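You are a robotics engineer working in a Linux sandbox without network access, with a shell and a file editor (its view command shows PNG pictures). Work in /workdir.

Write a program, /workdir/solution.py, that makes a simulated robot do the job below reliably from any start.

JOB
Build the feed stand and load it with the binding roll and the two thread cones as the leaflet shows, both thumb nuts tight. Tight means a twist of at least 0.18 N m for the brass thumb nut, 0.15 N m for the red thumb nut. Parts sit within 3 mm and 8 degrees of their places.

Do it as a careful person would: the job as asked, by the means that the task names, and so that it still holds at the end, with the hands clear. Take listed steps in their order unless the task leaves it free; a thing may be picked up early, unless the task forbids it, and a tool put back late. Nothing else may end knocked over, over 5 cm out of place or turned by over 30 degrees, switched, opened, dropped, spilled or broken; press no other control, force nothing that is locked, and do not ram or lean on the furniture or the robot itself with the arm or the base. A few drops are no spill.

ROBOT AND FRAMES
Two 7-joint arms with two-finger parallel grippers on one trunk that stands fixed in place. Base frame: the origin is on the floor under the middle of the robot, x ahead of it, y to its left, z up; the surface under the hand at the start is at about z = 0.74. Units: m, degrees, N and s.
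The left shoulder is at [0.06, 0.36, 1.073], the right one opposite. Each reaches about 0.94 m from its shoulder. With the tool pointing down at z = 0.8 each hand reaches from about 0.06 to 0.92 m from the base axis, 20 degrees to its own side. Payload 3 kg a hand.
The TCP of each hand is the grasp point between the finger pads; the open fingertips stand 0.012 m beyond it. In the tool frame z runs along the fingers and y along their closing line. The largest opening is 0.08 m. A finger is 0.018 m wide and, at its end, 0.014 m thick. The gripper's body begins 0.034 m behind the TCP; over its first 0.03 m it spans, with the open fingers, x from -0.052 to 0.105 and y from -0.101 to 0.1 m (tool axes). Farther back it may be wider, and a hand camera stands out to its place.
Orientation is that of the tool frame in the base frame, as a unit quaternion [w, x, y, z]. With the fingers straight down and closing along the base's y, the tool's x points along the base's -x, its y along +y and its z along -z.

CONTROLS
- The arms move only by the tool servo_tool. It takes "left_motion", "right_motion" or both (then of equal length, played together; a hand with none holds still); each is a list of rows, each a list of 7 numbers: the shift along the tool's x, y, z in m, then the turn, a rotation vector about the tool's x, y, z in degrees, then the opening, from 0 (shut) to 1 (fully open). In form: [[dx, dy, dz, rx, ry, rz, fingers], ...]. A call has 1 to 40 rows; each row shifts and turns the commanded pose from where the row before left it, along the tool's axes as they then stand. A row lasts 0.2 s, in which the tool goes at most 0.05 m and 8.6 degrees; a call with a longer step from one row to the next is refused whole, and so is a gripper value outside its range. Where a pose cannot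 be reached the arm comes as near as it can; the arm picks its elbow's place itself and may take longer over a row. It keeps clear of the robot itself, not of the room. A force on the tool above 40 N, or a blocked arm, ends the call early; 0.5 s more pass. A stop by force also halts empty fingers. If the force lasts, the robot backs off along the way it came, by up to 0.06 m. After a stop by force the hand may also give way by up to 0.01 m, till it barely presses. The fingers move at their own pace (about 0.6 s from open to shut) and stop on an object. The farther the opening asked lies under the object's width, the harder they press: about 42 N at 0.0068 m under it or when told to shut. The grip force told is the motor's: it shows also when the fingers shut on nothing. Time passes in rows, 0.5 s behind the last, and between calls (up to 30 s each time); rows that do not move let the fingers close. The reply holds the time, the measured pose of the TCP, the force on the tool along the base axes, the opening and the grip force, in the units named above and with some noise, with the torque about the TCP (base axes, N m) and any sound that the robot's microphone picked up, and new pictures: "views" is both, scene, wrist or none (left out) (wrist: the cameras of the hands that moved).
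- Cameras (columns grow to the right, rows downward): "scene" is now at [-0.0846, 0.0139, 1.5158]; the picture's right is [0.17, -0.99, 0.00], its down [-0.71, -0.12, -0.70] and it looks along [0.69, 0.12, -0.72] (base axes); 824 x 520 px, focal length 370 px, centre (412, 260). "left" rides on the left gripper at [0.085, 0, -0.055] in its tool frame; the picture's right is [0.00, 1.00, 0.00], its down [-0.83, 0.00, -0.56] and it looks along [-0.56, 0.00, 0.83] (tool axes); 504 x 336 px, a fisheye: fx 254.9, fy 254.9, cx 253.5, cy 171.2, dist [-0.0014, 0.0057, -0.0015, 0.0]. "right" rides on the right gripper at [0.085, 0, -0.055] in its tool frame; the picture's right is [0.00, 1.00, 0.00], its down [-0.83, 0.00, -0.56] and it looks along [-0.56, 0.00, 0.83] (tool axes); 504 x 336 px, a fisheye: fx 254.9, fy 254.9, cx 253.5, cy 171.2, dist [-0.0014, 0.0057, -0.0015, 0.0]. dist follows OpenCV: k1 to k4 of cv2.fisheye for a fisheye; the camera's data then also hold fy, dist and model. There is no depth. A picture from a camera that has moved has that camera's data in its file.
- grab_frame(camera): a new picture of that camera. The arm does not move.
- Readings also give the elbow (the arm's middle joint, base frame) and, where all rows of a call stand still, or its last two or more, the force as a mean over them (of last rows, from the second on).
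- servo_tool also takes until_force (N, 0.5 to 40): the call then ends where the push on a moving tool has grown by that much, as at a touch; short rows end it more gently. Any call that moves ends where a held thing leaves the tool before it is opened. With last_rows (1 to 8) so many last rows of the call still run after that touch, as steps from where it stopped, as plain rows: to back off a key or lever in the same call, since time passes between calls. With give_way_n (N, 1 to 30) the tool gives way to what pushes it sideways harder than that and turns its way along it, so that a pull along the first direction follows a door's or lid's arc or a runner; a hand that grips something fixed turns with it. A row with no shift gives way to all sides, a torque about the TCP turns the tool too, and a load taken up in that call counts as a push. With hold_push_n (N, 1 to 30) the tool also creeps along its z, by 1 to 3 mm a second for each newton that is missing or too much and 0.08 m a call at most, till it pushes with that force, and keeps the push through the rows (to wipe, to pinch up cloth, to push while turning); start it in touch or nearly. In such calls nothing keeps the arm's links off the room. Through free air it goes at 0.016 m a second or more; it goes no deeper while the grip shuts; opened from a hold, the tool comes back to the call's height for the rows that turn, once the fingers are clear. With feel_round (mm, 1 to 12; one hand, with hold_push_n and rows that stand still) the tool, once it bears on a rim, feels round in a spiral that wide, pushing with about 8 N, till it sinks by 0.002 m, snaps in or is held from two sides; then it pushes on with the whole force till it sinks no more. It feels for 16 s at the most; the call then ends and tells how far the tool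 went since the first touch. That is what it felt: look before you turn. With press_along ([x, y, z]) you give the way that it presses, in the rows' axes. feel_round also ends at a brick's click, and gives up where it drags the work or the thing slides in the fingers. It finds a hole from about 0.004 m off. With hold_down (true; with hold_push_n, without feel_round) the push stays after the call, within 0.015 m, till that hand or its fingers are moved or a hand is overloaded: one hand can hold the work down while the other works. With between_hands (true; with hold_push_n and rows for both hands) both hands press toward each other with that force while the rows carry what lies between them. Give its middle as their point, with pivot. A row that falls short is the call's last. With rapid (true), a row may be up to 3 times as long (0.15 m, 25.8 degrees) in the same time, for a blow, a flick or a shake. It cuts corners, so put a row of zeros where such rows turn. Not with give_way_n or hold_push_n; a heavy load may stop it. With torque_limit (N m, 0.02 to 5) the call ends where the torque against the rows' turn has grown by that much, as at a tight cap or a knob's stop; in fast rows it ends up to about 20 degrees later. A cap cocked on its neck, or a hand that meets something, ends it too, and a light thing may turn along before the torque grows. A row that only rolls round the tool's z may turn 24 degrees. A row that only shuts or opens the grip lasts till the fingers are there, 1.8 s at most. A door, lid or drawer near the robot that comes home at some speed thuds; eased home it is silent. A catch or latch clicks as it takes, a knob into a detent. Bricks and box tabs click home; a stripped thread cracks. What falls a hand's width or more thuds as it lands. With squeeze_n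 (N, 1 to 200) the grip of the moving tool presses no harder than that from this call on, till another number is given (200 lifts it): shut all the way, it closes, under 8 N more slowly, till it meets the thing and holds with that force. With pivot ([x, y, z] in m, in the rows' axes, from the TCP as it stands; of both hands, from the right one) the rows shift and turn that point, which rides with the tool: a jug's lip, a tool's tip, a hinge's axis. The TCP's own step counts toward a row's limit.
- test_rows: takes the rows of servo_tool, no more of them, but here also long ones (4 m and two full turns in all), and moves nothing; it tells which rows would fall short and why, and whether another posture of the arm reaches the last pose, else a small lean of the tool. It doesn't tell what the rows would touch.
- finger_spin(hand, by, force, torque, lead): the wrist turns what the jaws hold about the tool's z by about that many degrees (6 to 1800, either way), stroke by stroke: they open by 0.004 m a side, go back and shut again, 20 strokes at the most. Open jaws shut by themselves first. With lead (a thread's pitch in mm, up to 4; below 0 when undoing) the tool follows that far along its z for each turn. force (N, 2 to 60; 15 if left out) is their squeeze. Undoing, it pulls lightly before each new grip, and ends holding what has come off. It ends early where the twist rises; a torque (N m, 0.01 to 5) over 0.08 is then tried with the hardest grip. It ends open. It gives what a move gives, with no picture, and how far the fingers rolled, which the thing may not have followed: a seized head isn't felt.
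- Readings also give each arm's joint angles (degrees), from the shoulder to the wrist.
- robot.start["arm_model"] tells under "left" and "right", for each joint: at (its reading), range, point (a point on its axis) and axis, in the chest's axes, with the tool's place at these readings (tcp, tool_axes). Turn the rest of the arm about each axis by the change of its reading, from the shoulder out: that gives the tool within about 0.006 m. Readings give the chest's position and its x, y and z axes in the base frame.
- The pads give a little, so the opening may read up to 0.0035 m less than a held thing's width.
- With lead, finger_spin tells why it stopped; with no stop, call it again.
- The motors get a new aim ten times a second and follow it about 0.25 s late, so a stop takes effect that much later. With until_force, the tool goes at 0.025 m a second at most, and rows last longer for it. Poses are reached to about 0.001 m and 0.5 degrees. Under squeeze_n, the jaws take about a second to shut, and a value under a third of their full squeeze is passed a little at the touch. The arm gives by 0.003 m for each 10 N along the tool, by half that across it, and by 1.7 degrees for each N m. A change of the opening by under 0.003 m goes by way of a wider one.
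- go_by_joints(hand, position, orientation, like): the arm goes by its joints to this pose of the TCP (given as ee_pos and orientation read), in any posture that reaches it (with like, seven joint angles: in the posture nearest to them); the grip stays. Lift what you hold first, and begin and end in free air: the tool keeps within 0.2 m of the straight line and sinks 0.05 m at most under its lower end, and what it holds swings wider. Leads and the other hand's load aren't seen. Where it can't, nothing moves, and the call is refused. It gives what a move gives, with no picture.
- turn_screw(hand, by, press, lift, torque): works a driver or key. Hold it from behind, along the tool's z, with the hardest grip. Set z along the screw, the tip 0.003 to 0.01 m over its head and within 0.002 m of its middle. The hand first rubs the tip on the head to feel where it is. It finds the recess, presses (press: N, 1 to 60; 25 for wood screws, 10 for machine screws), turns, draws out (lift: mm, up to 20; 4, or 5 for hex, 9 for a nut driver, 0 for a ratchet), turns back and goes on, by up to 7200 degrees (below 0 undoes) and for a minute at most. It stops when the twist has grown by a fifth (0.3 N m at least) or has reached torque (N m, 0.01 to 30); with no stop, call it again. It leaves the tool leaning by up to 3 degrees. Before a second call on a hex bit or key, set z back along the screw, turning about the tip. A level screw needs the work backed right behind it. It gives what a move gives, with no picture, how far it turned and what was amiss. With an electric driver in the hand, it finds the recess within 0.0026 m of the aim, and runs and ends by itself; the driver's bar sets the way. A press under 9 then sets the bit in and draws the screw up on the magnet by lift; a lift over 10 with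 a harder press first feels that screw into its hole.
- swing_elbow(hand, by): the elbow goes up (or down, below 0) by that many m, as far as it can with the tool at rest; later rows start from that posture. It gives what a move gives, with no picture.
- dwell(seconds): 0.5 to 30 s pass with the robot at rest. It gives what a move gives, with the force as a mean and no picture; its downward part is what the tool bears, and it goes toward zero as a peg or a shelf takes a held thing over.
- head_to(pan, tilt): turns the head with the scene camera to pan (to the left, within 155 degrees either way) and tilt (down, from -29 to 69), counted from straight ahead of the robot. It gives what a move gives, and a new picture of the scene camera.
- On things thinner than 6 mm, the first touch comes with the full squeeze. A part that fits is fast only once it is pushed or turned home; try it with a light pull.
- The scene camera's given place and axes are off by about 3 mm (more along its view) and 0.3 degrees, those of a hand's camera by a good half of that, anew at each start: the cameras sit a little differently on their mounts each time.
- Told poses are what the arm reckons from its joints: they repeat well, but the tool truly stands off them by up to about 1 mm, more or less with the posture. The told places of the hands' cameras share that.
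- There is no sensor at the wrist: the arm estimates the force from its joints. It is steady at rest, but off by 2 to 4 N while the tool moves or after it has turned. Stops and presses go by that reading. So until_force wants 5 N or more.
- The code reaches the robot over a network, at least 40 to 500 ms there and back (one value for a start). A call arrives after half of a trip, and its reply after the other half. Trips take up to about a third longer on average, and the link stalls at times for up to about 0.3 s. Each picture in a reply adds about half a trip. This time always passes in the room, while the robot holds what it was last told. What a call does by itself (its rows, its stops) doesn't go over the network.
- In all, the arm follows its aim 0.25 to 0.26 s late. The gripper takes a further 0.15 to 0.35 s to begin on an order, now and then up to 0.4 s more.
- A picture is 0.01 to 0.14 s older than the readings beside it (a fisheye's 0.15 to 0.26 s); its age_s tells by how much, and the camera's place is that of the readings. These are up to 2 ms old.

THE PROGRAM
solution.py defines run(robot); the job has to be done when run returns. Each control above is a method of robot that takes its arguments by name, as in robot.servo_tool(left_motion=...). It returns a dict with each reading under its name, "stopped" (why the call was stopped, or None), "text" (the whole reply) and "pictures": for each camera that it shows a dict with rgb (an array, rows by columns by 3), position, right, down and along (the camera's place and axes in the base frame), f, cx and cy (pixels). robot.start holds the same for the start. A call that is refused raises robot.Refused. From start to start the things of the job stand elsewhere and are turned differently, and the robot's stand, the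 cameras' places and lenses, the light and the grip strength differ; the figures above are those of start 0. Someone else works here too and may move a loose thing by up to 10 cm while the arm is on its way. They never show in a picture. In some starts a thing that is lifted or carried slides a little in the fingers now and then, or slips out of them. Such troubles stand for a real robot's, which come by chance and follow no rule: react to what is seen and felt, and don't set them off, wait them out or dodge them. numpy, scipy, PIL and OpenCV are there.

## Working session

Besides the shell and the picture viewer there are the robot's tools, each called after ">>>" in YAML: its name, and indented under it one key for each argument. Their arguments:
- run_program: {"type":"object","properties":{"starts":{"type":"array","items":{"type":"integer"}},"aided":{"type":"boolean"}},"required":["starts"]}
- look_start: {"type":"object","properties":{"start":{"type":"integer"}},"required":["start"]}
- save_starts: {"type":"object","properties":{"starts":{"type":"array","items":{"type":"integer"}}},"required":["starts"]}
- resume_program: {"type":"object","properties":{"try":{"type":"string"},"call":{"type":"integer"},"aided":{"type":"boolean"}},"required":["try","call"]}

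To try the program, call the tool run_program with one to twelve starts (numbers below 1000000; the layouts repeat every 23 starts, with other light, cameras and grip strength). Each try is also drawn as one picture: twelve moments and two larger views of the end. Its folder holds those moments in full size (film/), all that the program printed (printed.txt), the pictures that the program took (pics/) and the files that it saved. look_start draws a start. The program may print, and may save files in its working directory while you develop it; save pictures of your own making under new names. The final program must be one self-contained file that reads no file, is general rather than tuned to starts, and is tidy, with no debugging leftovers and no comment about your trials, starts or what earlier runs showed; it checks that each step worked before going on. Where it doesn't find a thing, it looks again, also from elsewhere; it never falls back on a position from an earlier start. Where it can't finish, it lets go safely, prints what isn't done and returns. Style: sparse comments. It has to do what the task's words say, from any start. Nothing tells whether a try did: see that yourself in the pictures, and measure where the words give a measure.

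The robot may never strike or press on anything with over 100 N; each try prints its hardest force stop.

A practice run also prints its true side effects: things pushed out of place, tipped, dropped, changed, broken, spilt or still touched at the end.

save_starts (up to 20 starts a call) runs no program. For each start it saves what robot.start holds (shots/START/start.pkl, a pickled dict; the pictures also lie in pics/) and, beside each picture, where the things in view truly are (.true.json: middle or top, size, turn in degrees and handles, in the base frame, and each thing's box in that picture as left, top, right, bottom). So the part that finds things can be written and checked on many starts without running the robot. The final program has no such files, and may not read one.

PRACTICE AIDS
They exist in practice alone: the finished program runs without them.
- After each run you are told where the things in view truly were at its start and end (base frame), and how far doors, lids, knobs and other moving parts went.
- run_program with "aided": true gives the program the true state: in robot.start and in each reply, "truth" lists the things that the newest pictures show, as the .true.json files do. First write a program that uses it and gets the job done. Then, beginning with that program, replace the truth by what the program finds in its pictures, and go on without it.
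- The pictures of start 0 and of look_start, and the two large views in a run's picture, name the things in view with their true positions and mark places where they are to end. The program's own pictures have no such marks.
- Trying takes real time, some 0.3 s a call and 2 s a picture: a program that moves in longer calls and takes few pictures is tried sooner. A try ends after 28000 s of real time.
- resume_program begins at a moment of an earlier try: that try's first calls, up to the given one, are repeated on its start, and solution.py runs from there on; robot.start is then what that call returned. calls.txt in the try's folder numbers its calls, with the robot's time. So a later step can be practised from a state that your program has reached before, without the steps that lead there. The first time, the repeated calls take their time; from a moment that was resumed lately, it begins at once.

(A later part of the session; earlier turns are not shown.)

```bash
cd /workdir; python3 -c "
import numpy, scipy, cv2, PIL
print(numpy.__version__, scipy.__version__, cv2.__version__, PIL.__version__)
import pickle
for s in range(23):
    d=pickle.load(open(f'shots/{s}/start.pkl','rb'))
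    p=d['pictures']
    print(s,d['left_ee_pos'],d['right_ee_pos'],d['left_orientation'],d['head pan, tilt'],p['scene']['position'],p['scene']['f'],p['left']['f'],p['left']['cx'],p['left']['cy'],p['right']['f'],d['chest position'])
"; python3 -c "import matplotlib" ; python3 -c "import torch"; python3 -c "import sklearn"; which gcc g++ cc
```

```text
2.3.5 1.16.1 4.12.0 12.3.0
0 [0.5553, 0.2414, 1.0779] [0.5558, -0.2599, 1.1029] [0.0, 0.0, 1.0, 0.0] [9.9, 45.8] [-0.0846  0.0139  1.5158] 369.8 254.9 253.5 171.2 254.9 [0.0001, 0.0001, 1.0731]
1 [0.6468, 0.1932, 1.0921] [0.6495, -0.2449, 1.0431] [0.0, 0.0, 1.0, 0.0] [3.3, 44.2] [-0.0822  0.0047  1.5181] 364.6 254.9 253.5 171.2 254.9 [0.0001, -0.0001, 1.073]
2 [0.6, 0.2308, 1.0442] [0.4863, -0.2102, 1.0904] [0.002, -0.001, 1.0, 0.0] [0.3, 44.2] [-8.2100e-02  4.0000e-04  1.5181e+00] 365.3 254.9 253.5 171.2 254.9 [-0.0002, -0.0001, 1.0731]
3 [0.5227, 0.2761, 1.0679] [0.6533, -0.1885, 1.0255] [0.001, 0.0, 1.0, 0.0] [5.8, 44.4] [-0.0826  0.0083  1.5179] 410.7 254.9 253.5 171.2 254.9 [0.0002, 0.0001, 1.0729]
4 [0.6209, 0.2858, 1.0317] [0.6571, -0.2078, 1.0047] [0.0, 0.0, 1.0, 0.0] [6.4, 43.6] [-0.0821  0.0092  1.5191] 424.8 254.9 253.5 171.2 254.9 [-0.0002, 0.0002, 1.0729]
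5 [0.6509, 0.2285, 1.0258] [0.5261, -0.205, 1.0117] [0.0, 0.0, 1.0, 0.0] [3.1, 42.8] [-0.0811  0.0045  1.5203] 343.3 254.9 253.5 171.2 254.9 [-0.0001, 0.0, 1.073]
6 [0.5823, 0.2232, 1.0937] [0.5813, -0.3737, 1.0783] [0.0, 0.0, 1.0, 0.0] [1.8, 45.2] [-0.0828  0.0026  1.5168] 402.3 254.9 253.5 171.2 254.9 [-0.0, -0.0, 1.0729]
7 [0.6499, 0.2233, 1.0792] [0.5198, -0.1738, 1.0985] [0.0, 0.0, 1.0, 0.0] [2.2, 42.7] [-0.081   0.0031  1.5204] 371.6 254.9 253.5 171.2 254.9 [0.0, 0.0002, 1.073]
8 [0.5986, 0.1753, 1.0763] [0.4945, -0.223, 1.0702] [0.0, 0.0, 1.0, 0.0] [-2.1, 41.4] [-0.0801 -0.0031  1.5221] 387.8 254.9 253.5 171.2 254.9 [0.0, -0.0, 1.0731]
9 [0.5468, 0.1757, 1.0746] [0.5707, -0.2873, 1.0988] [0.0, 0.0, 1.0, 0.0] [5.1, 44.4] [-0.0825  0.0073  1.5179] 397.8 254.9 253.5 171.2 254.9 [-0.0001, 0.0, 1.0731]
10 [0.6168, 0.1588, 1.0573] [0.3414, -0.6719, 1.0025] [0.001, 0.001, 1.0, 0.0] [-2.7, 45.2] [-0.083  -0.0039  1.5168] 319.5 254.9 253.5 171.2 254.9 [0.0002, -0.0001, 1.0729]
11 [0.6018, 0.227, 1.0092] [0.5919, -0.2896, 1.0995] [0.0, 0.0, 1.0, 0.0] [1.6, 42.5] [-0.0808  0.0022  1.5206] 418.7 254.9 253.5 171.2 254.9 [-0.0, 0.0, 1.073]
12 [0.5089, 0.2609, 1.0498] [0.5524, -0.2454, 1.0671] [0.0, 0.0, 1.0, 0.0] [4.6, 43.6] [-0.0819  0.0067  1.519 ] 326.9 254.9 253.5 171.2 254.9 [0.0002, -0.0002, 1.073]
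13 [0.5794, 0.2076, 1.0659] [0.6196, -0.2689, 1.0075] [0.0, -0.001, 1.0, 0.0] [7.8, 44.6] [-0.0831  0.0111  1.5177] 364.5 254.9 253.5 171.2 254.9 [0.0002, 0.0, 1.0731]
14 [0.4901, 0.2541, 1.0382] [0.4819, -0.2148, 1.0876] [0.0, 0.0, 1.0, 0.0] [6.3, 45.8] [-0.0838  0.009   1.5159] 347.9 254.9 253.5 171.2 254.9 [-0.0, -0.0, 1.073]
15 [0.505, 0.2609, 1.0614] [0.4963, -0.2661, 1.0077] [0.0, 0.0, 1.0, 0.0] [0.0, 42.5] [-0.0808 -0.      1.5206] 397.6 254.9 253.5 171.2 254.9 [0.0001, -0.0001, 1.0731]
16 [0.5935, 0.2848, 1.049] [0.5208, -0.1409, 1.0599] [0.0, 0.001, 1.0, 0.001] [8.7, 46.6] [-0.0848  0.0121  1.5146] 409.2 254.9 253.5 171.2 254.9 [-0.0001, -0.0, 1.073]
17 [0.6111, 0.2583, 1.0473] [0.5572, -0.2879, 1.0271] [0.0, -0.001, 1.0, 0.0] [6.2, 44.7] [-0.0829  0.0088  1.5175] 326.6 254.9 253.5 171.2 254.9 [0.0001, -0.0001, 1.073]
18 [0.5347, 0.2548, 1.0088] [0.5143, -0.2289, 1.0349] [0.0, 0.0, 1.0, 0.0] [4.2, 43.0] [-0.0813  0.0061  1.5199] 421.1 254.9 253.5 171.2 254.9 [0.0, -0.0001, 1.073]
19 [0.606, 0.3343, 1.1079] [0.4919, -0.1582, 1.0807] [0.0, 0.0, 1.0, 0.0] [3.8, 44.3] [-0.0823  0.0055  1.5181] 370.3 254.9 253.5 171.2 254.9 [-0.0001, -0.0001, 1.0731]
20 [0.6041, 0.1526, 1.0828] [0.5984, -0.274, 1.0196] [0.0, 0.0, 1.0, 0.0] [1.4, 44.1] [-0.082   0.002   1.5183] 373.0 254.9 253.5 171.2 254.9 [0.0001, -0.0001, 1.0729]
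21 [0.4806, 0.1811, 1.0457] [0.5575, -0.2194, 1.0172] [0.001, 0.001, 1.0, 0.0] [6.9, 46.8] [-0.0848  0.0096  1.5144] 352.8 254.9 253.5 171.2 254.9 [0.0001, -0.0, 1.0729]
22 [0.4605, 0.227, 1.0218] [0.5225, -0.2588, 1.1074] [0.0, 0.0, 1.0, 0.0] [6.1, 47.0] [-0.0847  0.0085  1.5142] 401.4 254.9 253.5 171.2 254.9 [0.0001, 0.0001, 1.0729]Traceback (most recent call last):
  File "<string>", line 1, in <module>
    import matplotlib
ModuleNotFoundError: No module named 'matplotlib'
Traceback (most recent call last):
  File "<string>", line 1, in <module>
    import torch
ModuleNotFoundError: No module named 'torch'
Traceback (most recent call last):
  File "<string>", line 1, in <module>
    import sklearn
ModuleNotFoundError: No module named 'sklearn'
which: no gcc in (/usr/local/sbin:/usr/local/bin:/usr/sbin:/usr/bin:/sbin:/bin)
which: no g++ in (/usr/local/sbin:/usr/local/bin:/usr/sbin:/usr/bin:/sbin:/bin)
which: no cc in (/usr/local/sbin:/usr/local/bin:/usr/sbin:/usr/bin:/sbin:/bin)
```

View /workdir/runs/003_start3/pics/000_scene.png

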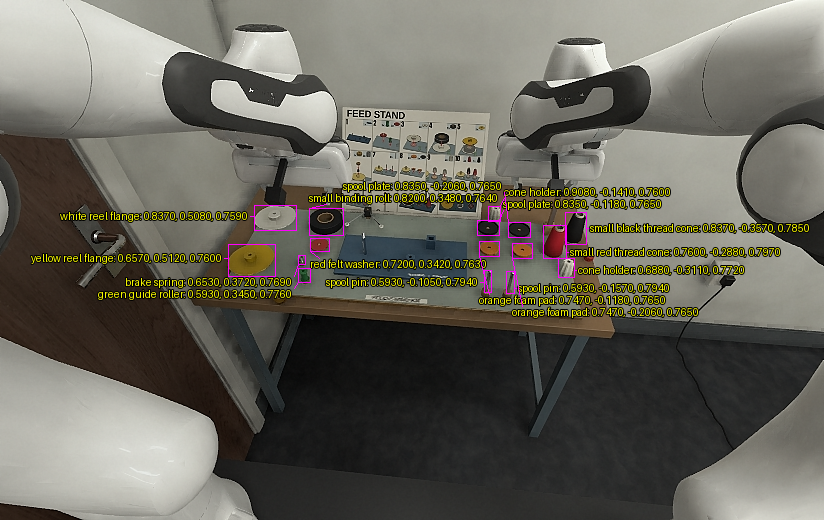

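```bash
mkdir -p /workdir/dev && cd /workdir/dev && cat > geo.py <<'EOF'
import json, pickle, numpy as np, cv2
from PIL import Image
def load(path):
    p=json.load(open(path.replace('.png','.json')))
    p['rgb']=np.array(Image.open(path).convert('RGB'))
    return p
def axes(p):
    R=np.array([p['right'],p['down'],p['along']],float)
    u,_,vt=np.linalg.svd(R); return u@vt
def project(p,P):
    P=np.asarray(P,float)
    q=(P-np.asarray(p['position']))@axes(p).T
    if p.get('model')=='fisheye':
        r=np.hypot(q[...,0],q[...,1]); th=np.arctan2(r,q[...,2]); k=p['dist']
        t2=th*th
        d=th*(1+t2*(k[0]+t2*(k[1]+t2*(k[2]+t2*k[3]))))/np.maximum(r,1e-9)
        return np.stack([p['cx']+p['f']*d*q[...,0],p['cy']+p['fy']*d*q[...,1]],-1)
    return np.stack([p['cx']+p['f']*q[...,0]/q[...,2],p['cy']+p['f']*q[...,1]/q[...,2]],-1)
def ray(p,uv):
    uv=np.asarray(uv,float)
    x=(uv[...,0]-p['cx'])/p['f']; y=(uv[...,1]-p['cy'])/p.get('fy',p['f'])
    if p.get('model')=='fisheye':
        d=np.hypot(x,y); th=d.copy(); k=p['dist']
        for _ in range(6):
            t2=th*th; th=d/(1+t2*(k[0]+t2*(k[1]+t2*(k[2]+t2*k[3]))))
        s=np.sin(th)/np.maximum(d,1e-9)
        v=np.stack([x*s,y*s,np.cos(th)],-1)
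    else:
        v=np.stack([x,y,np.ones_like(x)],-1); v/=np.linalg.norm(v,axis=-1,keepdims=True)
    return v@axes(p)
def onz(p,uv,z):
    r=ray(p,uv); o=np.asarray(p['position'])
    return o+r*((z-o[2])/r[...,2])[...,None]
def tri(obs):
    A=np.zeros((3,3));b=np.zeros(3)
    for p,uv in obs:
        r=ray(p,uv);M=np.eye(3)-np.outer(r,r);A+=M;b+=M@np.asarray(p['position'])
    X=np.linalg.solve(A,b)
    return X,[np.round(project(p,X)-uv,1).tolist() for p,uv in obs]
def plane(p,o,u,v,w,h,res):
    a,b=np.meshgrid(np.arange(int(w/res))*res,np.arange(int(h/res))*res)
    P=np.asarray(o)+a[...,None]*np.asarray(u)+b[...,None]*np.asarray(v)
    m=project(p,P).astype(np.float32)
    return cv2.remap(p['rgb'],m[...,0],m[...,1],cv2.INTER_CUBIC)
def top(p,z,x0,x1,y0,y1,res):
    return plane(p,[x1,y1,z],[0,-1,0],[-1,0,0],y1-y0,x1-x0,res)
def save(n,im): Image.fromarray(np.ascontiguousarray(im)).save('/workdir/pics/'+n+'.png')
def sheet(n,ims,cols,scale=1):
    ims=[cv2.resize(i,None,fx=scale,fy=scale,interpolation=cv2.INTER_CUBIC) if scale!=1 else i for i in ims]
    h=max(i.shape[0] for i in ims);w=max(i.shape[1] for i in ims)
    W=np.zeros((h*((len(ims)+cols-1)//cols),w*cols,3),np.uint8)
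    for k,i in enumerate(ims): W[(k//cols)*h:(k//cols)*h+i.shape[0],(k%cols)*w:(k%cols)*w+i.shape[1]]=i
    save(n,W)
EOF
python3 -c "
from geo import *
p=load('../shots/6/pics/000_scene.png')
l=load('../shots/6/pics/000_left.png')
r=load('../shots/6/pics/000_right.png')
sheet('t',[cv2.resize(p['rgb'][90:340,200:660],None,fx=2.2,fy=2.2,interpolation=cv2.INTER_CUBIC),cv2.resize(l['rgb'],None,fx=2,fy=2),cv2.resize(r['rgb'],None,fx=2,fy=2)],2)
for uv in [(350,211),(487,211)]: print(onz(p,uv,0.74))
"
```

```text
[0.89652859 0.2261652  0.74      ]
[ 0.91016165 -0.19794191  0.74      ]
```

View /workdir/pics/t.png

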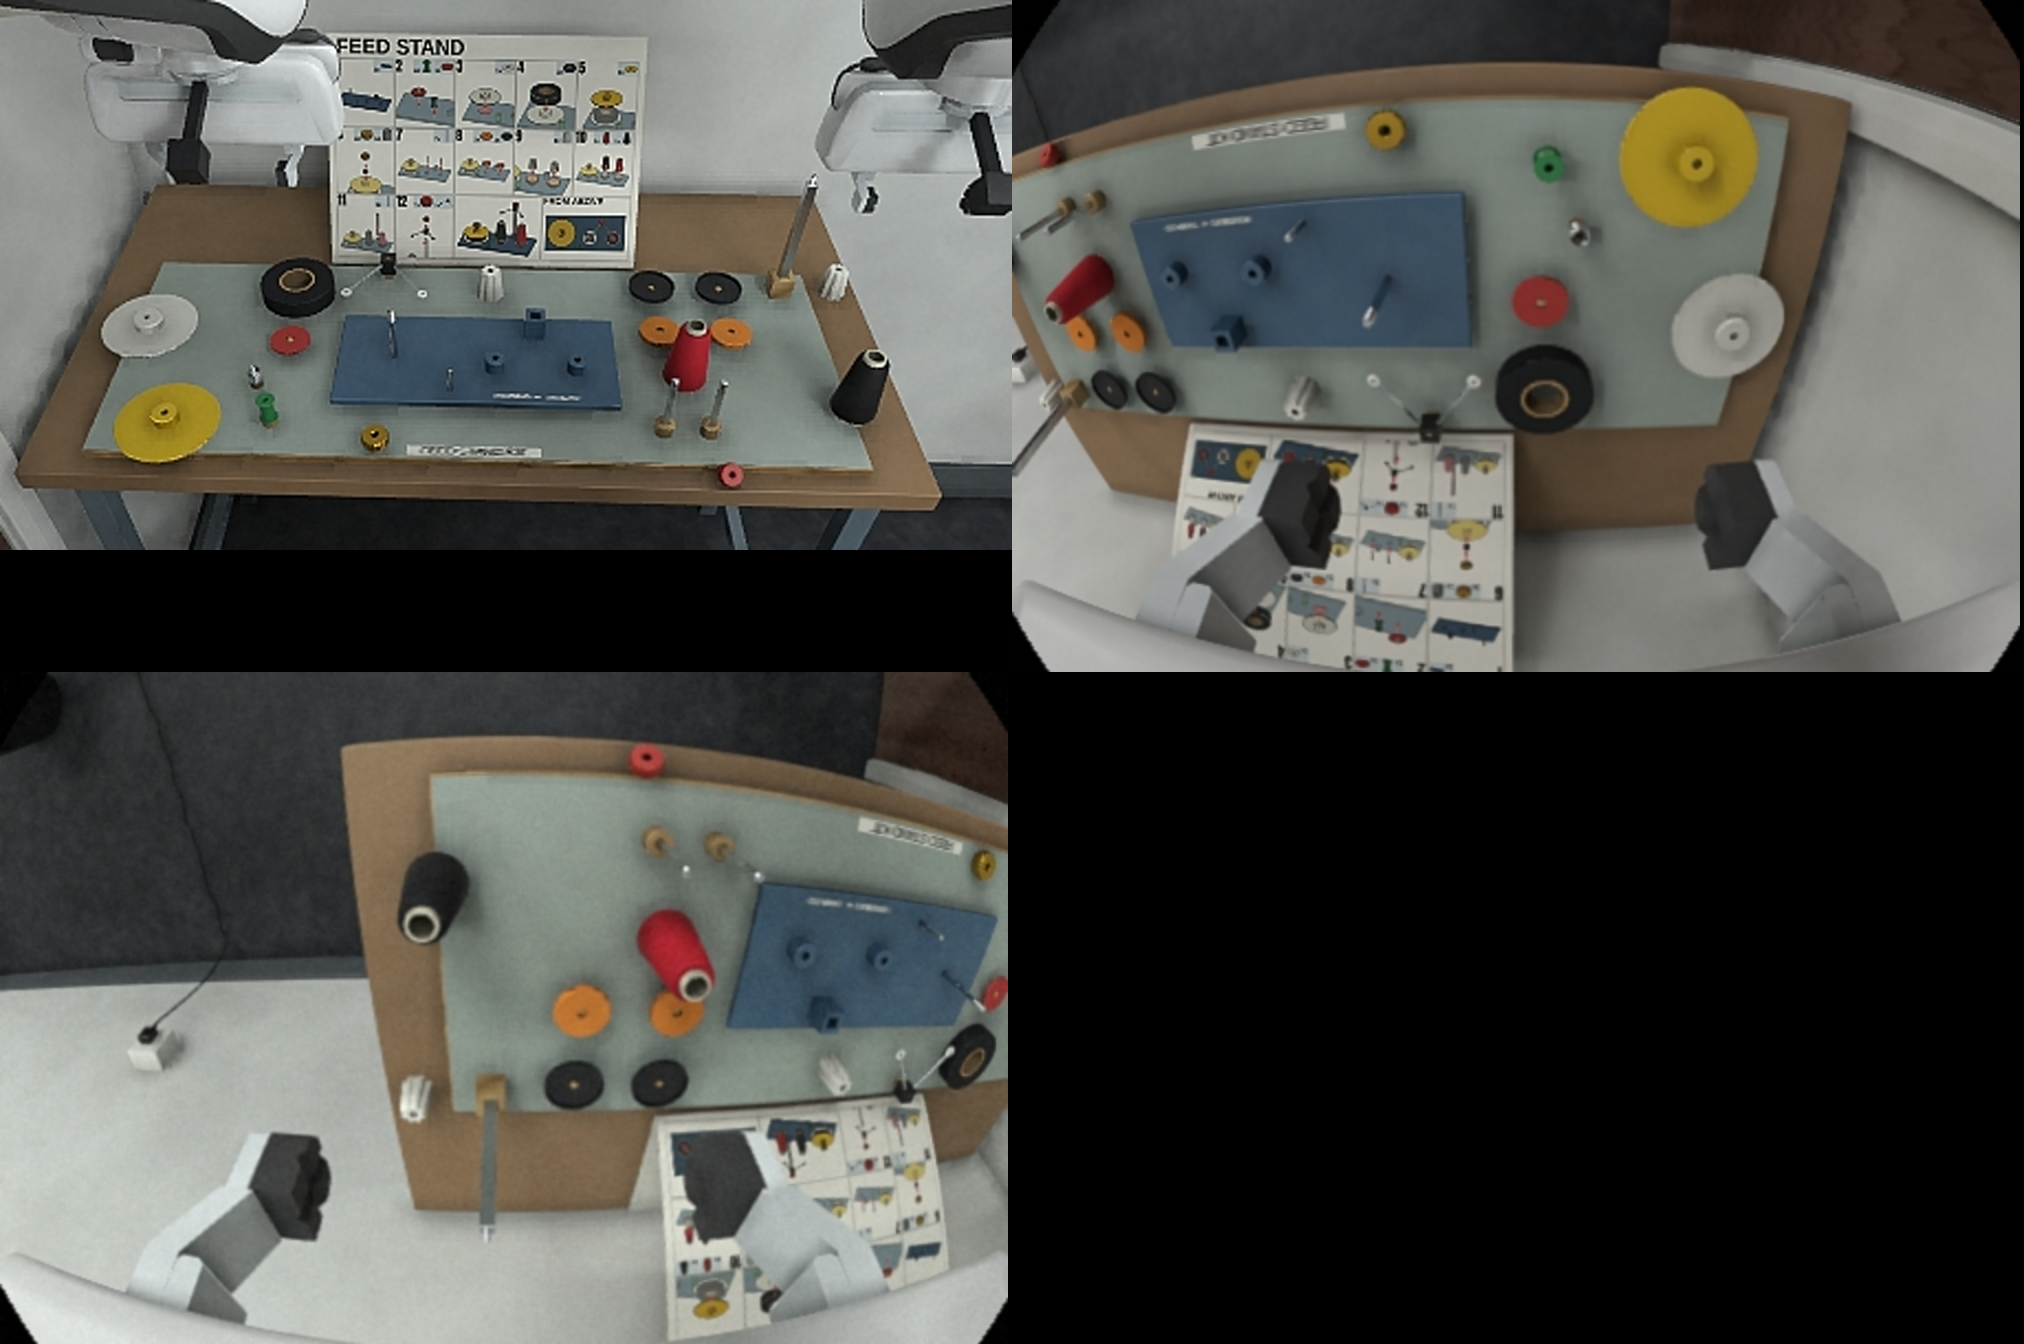

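```bash
cd /workdir/dev && python3 -c "
from geo import *
p=load('../shots/6/pics/000_scene.png')
l=load('../shots/6/pics/000_left.png')
r=load('../shots/6/pics/000_right.png')
print(tri([(p,(494.1,107.3)),(r,(334,334))]))
print(tri([(p,(487.3,211.4)),(r,(328.5,222.5)),(l,((1190-1012)/2,424/2))]))
print(tri([(p,(332/2.2+200,262/2.2+90)),(l,((1513-1012)/2,434/2))]))
print('mast top',tri([(p,(813/2.2+200,176/2.2+90)),(r,(487/2,(1239-672)/2))]))
print('guide',tri([(p,(388/2.2+200,256/2.2+90)),(l,((1430-1012)/2,433/2))]))
print('spindle',tri([(p,(392/2.2+200,312/2.2+90)),(l,((1368-1012)/2,320/2))]))
"
cat > /workdir/dev/motion.py <<'EOF'
import numpy as np
from scipy.spatial.transform import Rotation as Rot
DOWN=np.array([[-1.,0,0],[0,1,0],[0,0,-1]])
def Rz(a): return Rot.from_euler('z',a,degrees=True).as_matrix()
def Ry(a): return Rot.from_euler('y',a,degrees=True).as_matrix()
def Rx(a): return Rot.from_euler('x',a,degrees=True).as_matrix()
def q2R(q): return Rot.from_quat([q[1],q[2],q[3],q[0]]).as_matrix()
class Arm:
    def __init__(s,robot,side):
        s.robot=robot;s.side=side;s.r=robot.start
        s.p=np.array(s.r[side+'_ee_pos']);s.R=q2R(s.r[side+'_orientation']);s.g=min(1,s.r[side+'_opening']/0.08)
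    def sync(s):
        s.p=np.array(s.r[s.side+'_ee_pos']);s.R=q2R(s.r[s.side+'_orientation'])
    def rows(s,p,R,g,step=0.04,turn=8):
        p=np.array(p,float)
        rv=Rot.from_matrix(s.R.T@R).as_rotvec(degrees=True)
        n=int(max(1,np.ceil(np.linalg.norm(p-s.p)/step),np.ceil(np.linalg.norm(rv)/turn)))
        out=[];Rc=s.R;dR=Rot.from_rotvec(rv/n,degrees=True).as_matrix()
        for i in range(n):
            out.append([float(v) for v in [*(Rc.T@(p-s.p)/n),*(rv/n),g]]);Rc=Rc@dR
        s.p=p;s.R=R;s.g=g
        return out
    def go(s,p=None,R=None,g=None,step=0.04,turn=8,views='none',hold=0,**kw):
        rows=s.rows(s.p if p is None else p,s.R if R is None else R,s.g if g is None else g,step,turn)
        rows+=[[0,0,0,0,0,0,s.g]]*hold
        while rows:
            s.r=s.robot.servo_tool(**{s.side+'_motion':rows[:40]},views=views if len(rows)<=40 else 'none',**kw);rows=rows[40:]
            if s.r['stopped']:
                print('stopped',s.r['stopped']);s.sync();break
        e=np.array(s.r[s.side+'_ee_pos'])-s.p
        if np.linalg.norm(e)>0.003: print('off',e.round(4),s.r['text'][:200])
        return s.r
    def cam(s,c,R,**kw):
        return s.go(np.array(c)-R@np.array([0.085,0,-0.055]),R,**kw)
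    def shot(s):
        return s.robot.grab_frame(camera=s.side)
EOF
cat /workdir/dev/motion.py > /workdir/solution.py
cat >> /workdir/solution.py <<'EOF'
def run(robot):
    L=Arm(robot,'left');R=Arm(robot,'right')
    R.go([0.45,-0.45,1.12])
    Rl=Ry(-45)@DOWN
    for z,x in [(1.0,0.80),(0.93,0.77)]:
        for y in [0.18,0.08,-0.02,-0.12]:
            r=L.cam([x,y,z],Rl,views='wrist',hold=1)
            print(r['text'])
    print(r.keys())
EOF
```

```text
(array([ 1.07462586, -0.19742383,  0.96946468]), [[-2.6, 8.4], [-1.9, 10.0]])
(array([ 0.90177138, -0.20188073,  0.74384522]), [[1.4, 0.3], [1.1, 0.4], [0.8, 0.1]])
(array([0.87263193, 0.21687145, 0.76673102]), [[0.1, -0.1], [0.1, -0.2]])
mast top (array([ 0.86231766, -0.39011125,  0.91953489]), [[-0.1, 0.6], [-0.1, 1.0]])
guide (array([0.84220898, 0.13606027, 0.80019807]), [[-0.2, 0.5], [-0.4, 0.7]])
spindle (array([0.68574306, 0.11298323, 0.84243522]), [[0.1, -0.1], [0.2, -0.2]])
```

>>> run_program:
  starts: [6]
  aided: true

```text
start 6: the program ran to its end; ended at 17 s after 9 calls; force stops 0; side effects: none; picture: runs/004_start6/film.png
truly, at the start (base frame, m): red felt washer middle [0.72, 0.242, 0.763], turned -90.0 degrees; white reel flange middle [0.753, 0.429, 0.759], turned 36.0 degrees; small binding roll middle [0.82, 0.248, 0.764], turned -90.0 degrees; yellow reel flange middle [0.59, 0.363, 0.76], turned 87.0 degrees; brake spring middle [0.653, 0.272, 0.769], turned -90.0 degrees; green guide roller middle [0.593, 0.245, 0.776], turned -90.0 degrees; spool pin middle [0.593, -0.205, 0.794], turned -90.0 degrees; spool plate middle [0.835, -0.218, 0.765], turned -90.0 degrees; orange foam pad middle [0.747, -0.218, 0.765], turned -90.0 degrees; cone holder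 middle [0.829, -0.005, 0.772], turned 48.0 degrees; small black thread cone middle [0.63, -0.427, 0.797], turned -50.0 degrees; spool pin middle [0.593, -0.257, 0.794], turned -90.0 degrees; spool plate middle [0.835, -0.306, 0.765], turned -90.0 degrees; orange foam pad middle [0.747, -0.306, 0.765], turned -90.0 degrees; cone holder middle [0.861, -0.466, 0.76], turned -137.0 degrees; small red thread cone middle [0.675, -0.239, 0.797], turned -82.0 degrees
truly, at the end (base frame, m): red felt washer middle [0.72, 0.242, 0.763], turned -90.0 degrees; white reel flange middle [0.753, 0.429, 0.759], turned 36.0 degrees; small binding roll middle [0.82, 0.248, 0.764], turned -90.0 degrees; yellow reel flange middle [0.59, 0.363, 0.76], turned 87.0 degrees; brake spring middle [0.653, 0.272, 0.769], turned -90.0 degrees; green guide roller middle [0.593, 0.245, 0.776], turned -90.0 degrees; spool pin middle [0.593, -0.205, 0.794], turned -90.0 degrees; spool plate middle [0.835, -0.218, 0.765], turned -90.0 degrees; orange foam pad middle [0.747, -0.218, 0.765], turned -90.0 degrees; cone holder middle [0.829, -0.005, 0.772], turned 48.0 degrees; small black thread cone middle [0.63, -0.427, 0.797], turned -50.0 degrees; spool pin middle [0.593, -0.257, 0.794], turned -90.0 degrees; spool plate middle [0.835, -0.306, 0.765], turned -90.0 degrees; orange foam pad middle [0.747, -0.306, 0.765], turned -90.0 degrees; cone holder middle [0.861, -0.466, 0.76], turned -137.0 degrees; small red thread cone middle [0.675, -0.239, 0.797], turned -82.0 degrees
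047e-01 -1.000e-04] time_s: 15.2
left_ee_pos: [0.8677, 0.0847, 0.9511]
left_orientation: [0.383, 0.001, 0.924, 0.001]
left_ft_force: [-0.8, 0.7, 2.6]
left_moment: [0.03, -0.02, 0.12]
left_opening: 0.08
left_grasp_force: 
time_s: 15.2
left_ee_pos: [0.8677, 0.0847, 0.9511]
left_orientation: [0.383, 0.001, 0.924, 0.001]
left_ft_force: [-0.8, 0.7, 2.6]
left_moment: [0.03, -0.02, 0.12]
left_opening: 0.08
left_grasp_force: 0.1
left_joint angles: [28.0, 50.6, -13.8, 76.3, -25.8, 13.0, 46.3]
left_elbow: [0.33, 0.2389, 1.211]
right_ee_pos: [0.4496, -0.4498, 1.1199]
right_orientation: [0.0, 0.0, 1.0, 0.0]
right_ft_force: [-2.3, 0.5, -1.0]
right_moment: [-0.17, -0.17, -0.01]
right_opening: 0.08
right_grasp_force: 0.1
right_joint angles: [-6.6, -28.2, -5.6, 139.5, -2.9, 68.6, -10.5]
right_elbow: [-0.0169, -0.3589, 1.3901]
left joints allow a turn about the tool's z of: [270.0, -120.0]
chest position: [-0.0, -0.0, 1.0729]
chest axes: [[1.0, -0.0001, 0.0], [0.0001, 1.0, 0.0], [0.0, 0.0, 1.0]]
head pan, tilt: [1.8, 45.2]
off [-0.0018  0.1049  0.0002] time_s: 16.9
left_ee_pos: [0.8672, -0.0151, 0.9514]
left_orientation: [0.383, 0.001, 0.924, 0.001]
left_ft_force: [0.3, 0.0, 1.6]
left_moment: [-0.21, 0.03, -0.1]
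left_opening: 0.08
left_grasp_force: 
time_s: 16.9
left_ee_pos: [0.8672, -0.0151, 0.9514]
left_orientation: [0.383, 0.001, 0.924, 0.001]
left_ft_force: [0.3, 0.0, 1.6]
left_moment: [-0.21, 0.03, -0.1]
left_opening: 0.08
left_grasp_force: 0.0
left_joint angles: [32.5, 60.0, -11.8, 58.0, -26.2, 24.8, 50.4]
left_elbow: [0.334, 0.2051, 1.161]
right_ee_pos: [0.4495, -0.4499, 1.1199]
right_orientation: [0.0, 0.0, 1.0, 0.0]
right_ft_force: [-3.5, 0.0, -2.1]
right_moment: [-0.21, -0.38, -0.06]
right_opening: 0.08
right_grasp_force: 0.1
right_joint angles: [-6.6, -28.2, -5.6, 139.5, -2.9, 68.6, -10.5]
right_elbow: [-0.0169, -0.3589, 1.3901]
left joints allow a turn about the tool's z of: [270.0, -90.0]
chest position: [-0.0, -0.0, 1.0729]
chest axes: [[1.0, -0.0001, 0.0], [0.0001, 1.0, 0.0], [0.0, 0.0, 1.0]]
head pan, tilt: [1.8, 45.2]
dict_keys(['stopped', 'text', 'time_s', 'left_ee_pos', 'left_orientation', 'left_ft_force', 'left_moment', 'left_opening', 'left_grasp_force', 'left_joint angles', 'left_elbow', 'right_ee_pos', 'right_orientation', 'right_ft_force', 'right_moment', 'right_opening', 'right_grasp_force', 'right_joint angles', 'right_elbow', "left joints allow a turn about the tool's z of", 'chest position', 'chest axes', 'head pan, tilt', 'truth', 'pictures'])
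```

```bash
cd /workdir/runs/004_start6; ls . pics film; cat calls.txt | cut -c1-300; grep -v -E '^(right_|chest|head|left_(ft|mom|open|grasp|elb|ori))' printed.txt | head -60; cd /workdir/dev; python3 -c "
from geo import *
import glob
sheet('t',[load(f)['rgb'][::-1,::-1] for f in sorted(glob.glob('../runs/004_start6/pics/*left.png'))][-8:],3,1.3)"
```

```text
.:
calls.txt
film
film.png
pics
printed.txt
solution.py

film:
00_0s.png
01_0s.png
02_6s.png
03_6s.png
04_6s.png
05_12s.png
06_12s.png
07_17s.png
08_17s.png
09_17s.png
10_17s.png
11_17s.png

pics:
000_left.json
000_left.png
000_right.json
000_right.png
000_scene.json
000_scene.png
002_left.json
002_left.png
003_left.json
003_left.png
005_left.json
005_left.png
006_left.json
006_left.png
007_left.json
007_left.png
009_left.json
009_left.png
010_left.json
010_left.png
011_left.json
011_left.png
1 1.4 s servo_tool
2 4.1 s servo_tool
3 5.9 s servo_tool
4 7.5 s servo_tool
5 8.7 s servo_tool
6 11.8 s servo_tool
7 13.5 s servo_tool
8 15.2 s servo_tool
9 16.9 s servo_tool
time_s: 4.1
left_ee_pos: [0.8992, 0.18, 1.021]
left_joint angles: [15.6, 44.9, -5.5, 75.9, -20.4, 16.4, 30.6]
left joints allow a turn about the tool's z of: [260.0, -130.0]
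time_s: 5.9
left_ee_pos: [0.8987, 0.0796, 1.021]
left_joint angles: [24.4, 51.8, -8.7, 63.3, -21.0, 24.2, 37.6]
left joints allow a turn about the tool's z of: [260.0, -110.0]
off [-0.0012  0.006  -0.0008] time_s: 7.5
left_ee_pos: [0.8978, -0.014, 1.0204]
time_s: 7.5
left_ee_pos: [0.8978, -0.014, 1.0204]
left_joint angles: [29.0, 72.5, -10.1, 25.9, -16.2, 42.8, 37.4]
left hand out of reach, approached as far as the arm can: row 3 (row 3: the arm is stretched; short by 0.006 m and 0.0 degrees)
left joints allow a turn about the tool's z of: [250.0, -80.0]
off [-0.0012  0.1052 -0.0008] time_s: 8.7
left_ee_pos: [0.8978, -0.0148, 1.0204]
time_s: 8.7
left_ee_pos: [0.8978, -0.0148, 1.0204]
left_joint angles: [29.6, 71.9, -11.5, 27.2, -14.9, 42.1, 37.4]
left hand out of reach, approached as far as the arm can: row 1 (row 1: the arm is stretched; short by 0.032 m and 0.0 degrees)
left joints allow a turn about the tool's z of: [250.0, -80.0]
off [-1.600e-03  1.052e-01 -1.000e-04] time_s: 11.8
left_ee_pos: [0.8674, 0.2852, 0.9511]
time_s: 11.8
left_ee_pos: [0.8674, 0.2852, 0.9511]
left_joint angles: [5.0, 42.5, -2.9, 91.3, -28.3, 1.5, 31.6]
left joints allow a turn about the tool's z of: [270.0, -160.0]
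off [-0.0017  0.1051 -0.    ] time_s: 13.5
left_ee_pos: [0.8673, 0.1851, 0.9512]
time_s: 13.5
left_ee_pos: [0.8673, 0.1851, 0.9512]
left_joint angles: [18.5, 45.2, -10.4, 86.3, -27.2, 5.7, 40.1]
left joints allow a turn about the tool's z of: [270.0, -140.0]
off [-1.300e-03  1.047e-01 -1.000e-04] time_s: 15.2
left_ee_pos: [0.8677, 0.0847, 0.9511]
time_s: 15.2
left_ee_pos: [0.8677, 0.0847, 0.9511]
left_joint angles: [28.0, 50.6, -13.8, 76.3, -25.8, 13.0, 46.3]
left joints allow a turn about the tool's z of: [270.0, -120.0]
off [-0.0018  0.1049  0.0002] time_s: 16.9
left_ee_pos: [0.8672, -0.0151, 0.9514]
time_s: 16.9
left_ee_pos: [0.8672, -0.0151, 0.9514]
left_joint angles: [32.5, 60.0, -11.8, 58.0, -26.2, 24.8, 50.4]
left joints allow a turn about the tool's z of: [270.0, -90.0]
dict_keys(['stopped', 'text', 'time_s', 'left_ee_pos', 'left_orientation', 'left_ft_force', 'left_moment', 'left_opening', 'left_grasp_force', 'left_joint angles', 'left_elbow', 'right_ee_pos', 'right_orientation', 'right_ft_force', 'right_moment', 'right_opening', 'right_grasp_force', 'right_joint angles', 'right_elbow', "left joints allow a turn about the tool's z of", 'chest position', 'chest axes', 'head pan, tilt', 'truth', 'pictures'])
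```

View /workdir/pics/t.png

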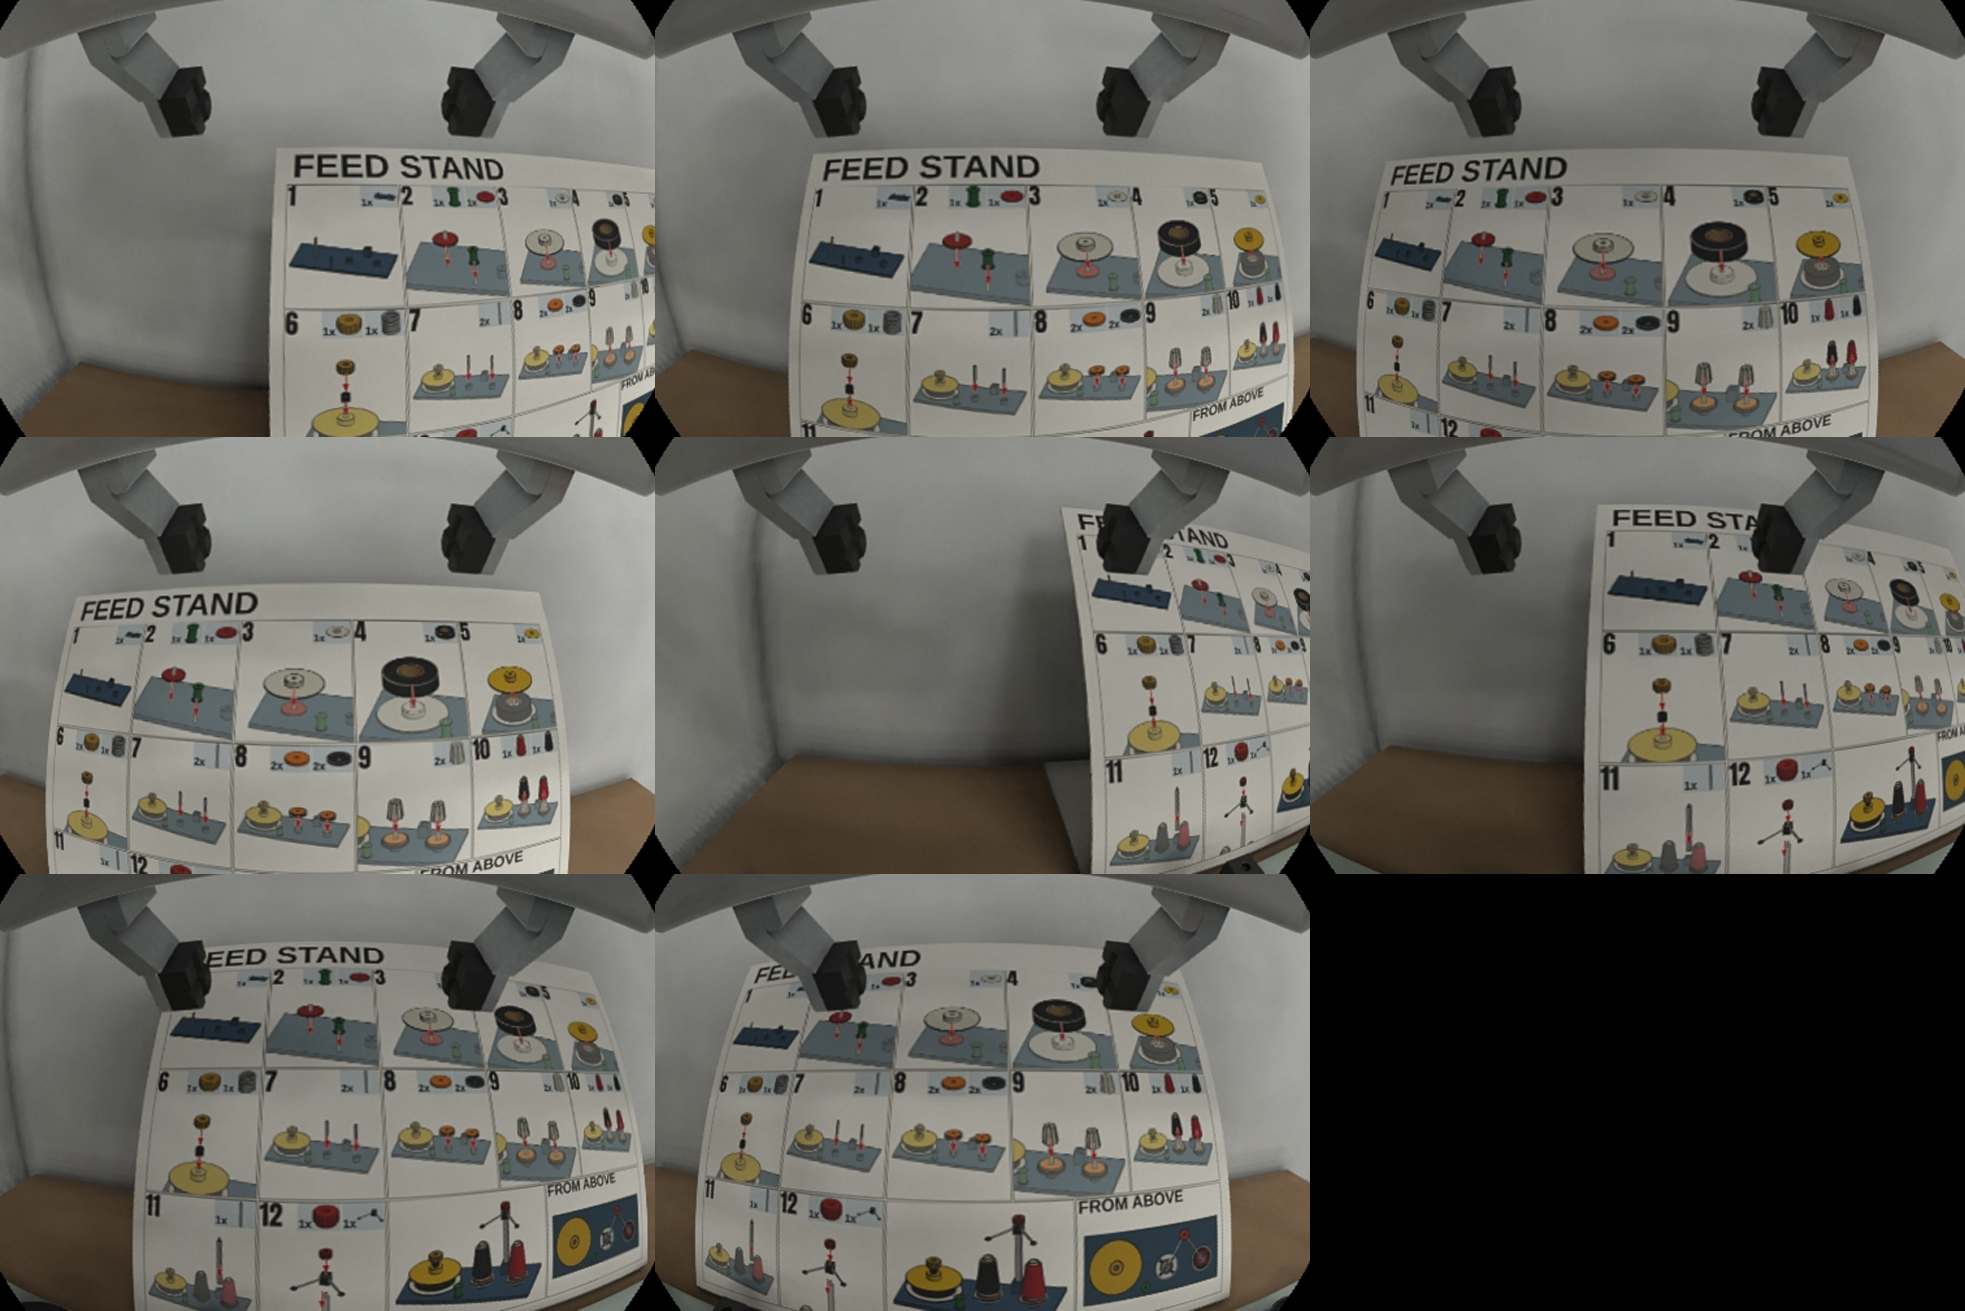

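```bash
cd /workdir; sed -i 's/if np.linalg.norm(e)>0.003: print(.*$/if np.linalg.norm(e)>0.003 or "out of reach" in s.r["text"]: print("off",e.round(4));s.sync()/' dev/motion.py
cat dev/motion.py > solution.py
cat >> solution.py <<'EOF'
def run(robot):
    L=Arm(robot,'left');R=Arm(robot,'right')
    names=set()
    def view(A,c,Rm):
        r=A.cam(c,Rm,hold=2)
        r=A.shot()
        for t in r.get('truth',[]):
            k=t['name']
            if k not in names: names.add(k);print(t)
        return r
    R.go([0.45,-0.45,1.12])
    Rl=Ry(-40)@DOWN
    for z,x in [(1.0,0.845),(0.92,0.81),(0.87,0.79)]:
        for y in ([0.15,0.07,0.0] if z>0.9 else [0.02]):
            view(L,[x,y,z],Rl)
    L.go([0.7,0.1,1.05],DOWN)
    for c in [(0.58,0.11,0.95),(0.60,0.07,0.93),(0.60,0.15,0.93),(0.55,0.03,0.92),(0.76,0.13,0.92),(0.74,0.25,0.90),(0.63,0.25,0.90),(0.53,0.25,0.90),(0.52,0.36,0.9),(0.67,0.43,0.9),(0.5,0.11,0.89)]:
        view(L,c,DOWN)
    Rs=Ry(-40)@DOWN
    for c in [(0.48,0.11,0.85),(0.46,0.26,0.83),(0.44,0.36,0.83)]:
        view(L,c,Rs)
    L.go([0.5,0.45,1.1],DOWN)
    for c in [(0.60,-0.06,0.98),(0.60,-0.06,0.92),(0.66,-0.10,0.92),(0.74,-0.02,0.93),(0.74,-0.12,0.99),(0.74,-0.27,0.99),(0.72,-0.39,1.04),(0.78,-0.39,1.04),(0.55,-0.42,0.98),(0.50,-0.23,0.95),(0.45,-0.26,0.90)]:
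        view(R,c,DOWN)
    for c in [(0.42,-0.24,0.84),(0.47,-0.08,0.84)]:
        view(R,c,Rs)
    R.go([0.55,-0.1,1.05])
    view(R,(0.66,-0.36,0.97),Rs)
EOF
```

```text
(no output)
```

>>> run_program:
  starts: [6]
  aided: true

```text
start 6: the program ran to its end; ended at 89 s after 74 calls; force stops 1, the hardest at 40 N; side effects: none; picture: runs/005_start6/film.png
truly, at the start (base frame, m): red felt washer middle [0.72, 0.242, 0.763], turned -90.0 degrees; white reel flange middle [0.753, 0.429, 0.759], turned 36.0 degrees; small binding roll middle [0.82, 0.248, 0.764], turned -90.0 degrees; yellow reel flange middle [0.59, 0.363, 0.76], turned 87.0 degrees; brake spring middle [0.653, 0.272, 0.769], turned -90.0 degrees; green guide roller middle [0.593, 0.245, 0.776], turned -90.0 degrees; spool pin middle [0.593, -0.205, 0.794], turned -90.0 degrees; spool plate middle [0.835, -0.218, 0.765], turned -90.0 degrees; orange foam pad middle [0.747, -0.218, 0.765], turned -90.0 degrees; cone holder middle [0.829, -0.005, 0.772], turned 48.0 degrees; small black thread cone middle [0.63, -0.427, 0.797], turned -50.0 degrees; spool pin middle [0.593, -0.257, 0.794], turned -90.0 degrees; spool plate middle [0.835, -0.306, 0.765], turned -90.0 degrees; orange foam pad middle [0.747, -0.306, 0.765], turned -90.0 degrees; cone holder middle [0.861, -0.466, 0.76], turned -137.0 degrees; small red thread cone middle [0.675, -0.239, 0.797], turned -82.0 degrees
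truly, at the end (base frame, m): red felt washer middle [0.72, 0.242, 0.763], turned -90.0 degrees; white reel flange middle [0.753, 0.429, 0.759], turned 36.0 degrees; small binding roll middle [0.82, 0.248, 0.764], turned -90.0 degrees; yellow reel flange middle [0.59, 0.363, 0.76], turned 87.0 degrees; brake spring middle [0.653, 0.272, 0.769], turned -90.0 degrees; green guide roller middle [0.593, 0.245, 0.776], turned -90.0 degrees; spool pin middle [0.593, -0.205, 0.794], turned -90.0 degrees; spool plate middle [0.835, -0.218, 0.765], turned -90.0 degrees; orange foam pad middle [0.747, -0.218, 0.765], turned -90.0 degrees; cone holder middle [0.829, -0.005, 0.772], turned 48.0 degrees; small black thread cone middle [0.63, -0.427, 0.797], turned -50.0 degrees; spool pin middle [0.593, -0.257, 0.794], turned -90.0 degrees; spool plate middle [0.835, -0.306, 0.765], turned -90.0 degrees; orange foam pad middle [0.747, -0.306, 0.765], turned -90.0 degrees; cone holder middle [0.861, -0.466, 0.76], turned -137.0 degrees; small red thread cone middle [0.675, -0.239, 0.797], turned -82.0 degrees
{'name': 'red felt washer', 'centre': [0.72, 0.242, 0.763], 'size': [0.05, 0.05, 0.004], 'yaw': -90.0, 'tilt': 0, 'foot_top_z': [0.761, 0.765]}
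{'name': 'white reel flange', 'centre': [0.753, 0.429, 0.759], 'size': [0.12, 0.12, 0.015], 'yaw': 36.0, 'tilt': 0, 'foot_top_z': [0.752, 0.767]}
{'name': 'small binding roll', 'centre': [0.82, 0.248, 0.764], 'size': [0.096, 0.096, 0.025], 'yaw': -90.0, 'tilt': 0, 'foot_top_z': [0.752, 0.777]}
{'name': 'yellow reel flange', 'centre': [0.59, 0.363, 0.76], 'size': [0.12, 0.12, 0.017], 'yaw': 87.0, 'tilt': 0, 'foot_top_z': [0.752, 0.769]}
{'name': 'brake spring', 'centre': [0.653, 0.272, 0.769], 'size': [0.016, 0.016, 0.016], 'yaw': -90.0, 'tilt': 0, 'foot_top_z': [0.761, 0.777]}
{'name': 'green guide roller', 'centre': [0.593, 0.245, 0.776], 'size': [0.022, 0.022, 0.03], 'yaw': -90.0, 'tilt': 0, 'foot_top_z': [0.761, 0.791]}
{'name': 'spool pin', 'centre': [0.593, -0.205, 0.794], 'size': [0.008, 0.008, 0.084], 'yaw': -90.0, 'tilt': 0, 'foot_top_z': [0.752, 0.836]}
{'name': 'spool plate', 'centre': [0.835, -0.218, 0.765], 'size': [0.06, 0.06, 0.008], 'yaw': -90.0, 'tilt': 0, 'foot_top_z': [0.761, 0.769]}
{'name': 'orange foam pad', 'centre': [0.747, -0.218, 0.765], 'size': [0.051, 0.051, 0.008], 'yaw': -90.0, 'tilt': 0, 'foot_top_z': [0.761, 0.769]}
{'name': 'cone holder', 'centre': [0.829, -0.005, 0.772], 'size': [0.035, 0.035, 0.04], 'yaw': 48.0, 'tilt': 0, 'foot_top_z': [0.752, 0.792]}
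{'name': 'small black thread cone', 'centre': [0.63, -0.427, 0.797], 'size': [0.052, 0.052, 0.09], 'yaw': -50.0, 'tilt': 0, 'foot_top_z': [0.752, 0.842]}
{'name': 'small red thread cone', 'centre': [0.675, -0.239, 0.797], 'size': [0.052, 0.052, 0.09], 'yaw': -82.0, 'tilt': 0, 'foot_top_z': [0.752, 0.842]}
off [-0.0013  0.054  -0.0001]
off [-0.0023  0.1216  0.0004]
off [-0.0023  0.0246 -0.0004]
off [-0.012  -0.0048 -0.0015]
off [ 0.0011 -0.0136  0.0034]
off [ 0.0209 -0.1078  0.0033]
stopped stopped in row 9 (left hand): the force on the tool passed its limit at 40 N (the readings are from after the stop); the commanded pose is now the measured one
off [-0.0229 -0.0228 -0.0032]
off [-0.0073  0.0008  0.0009]
```

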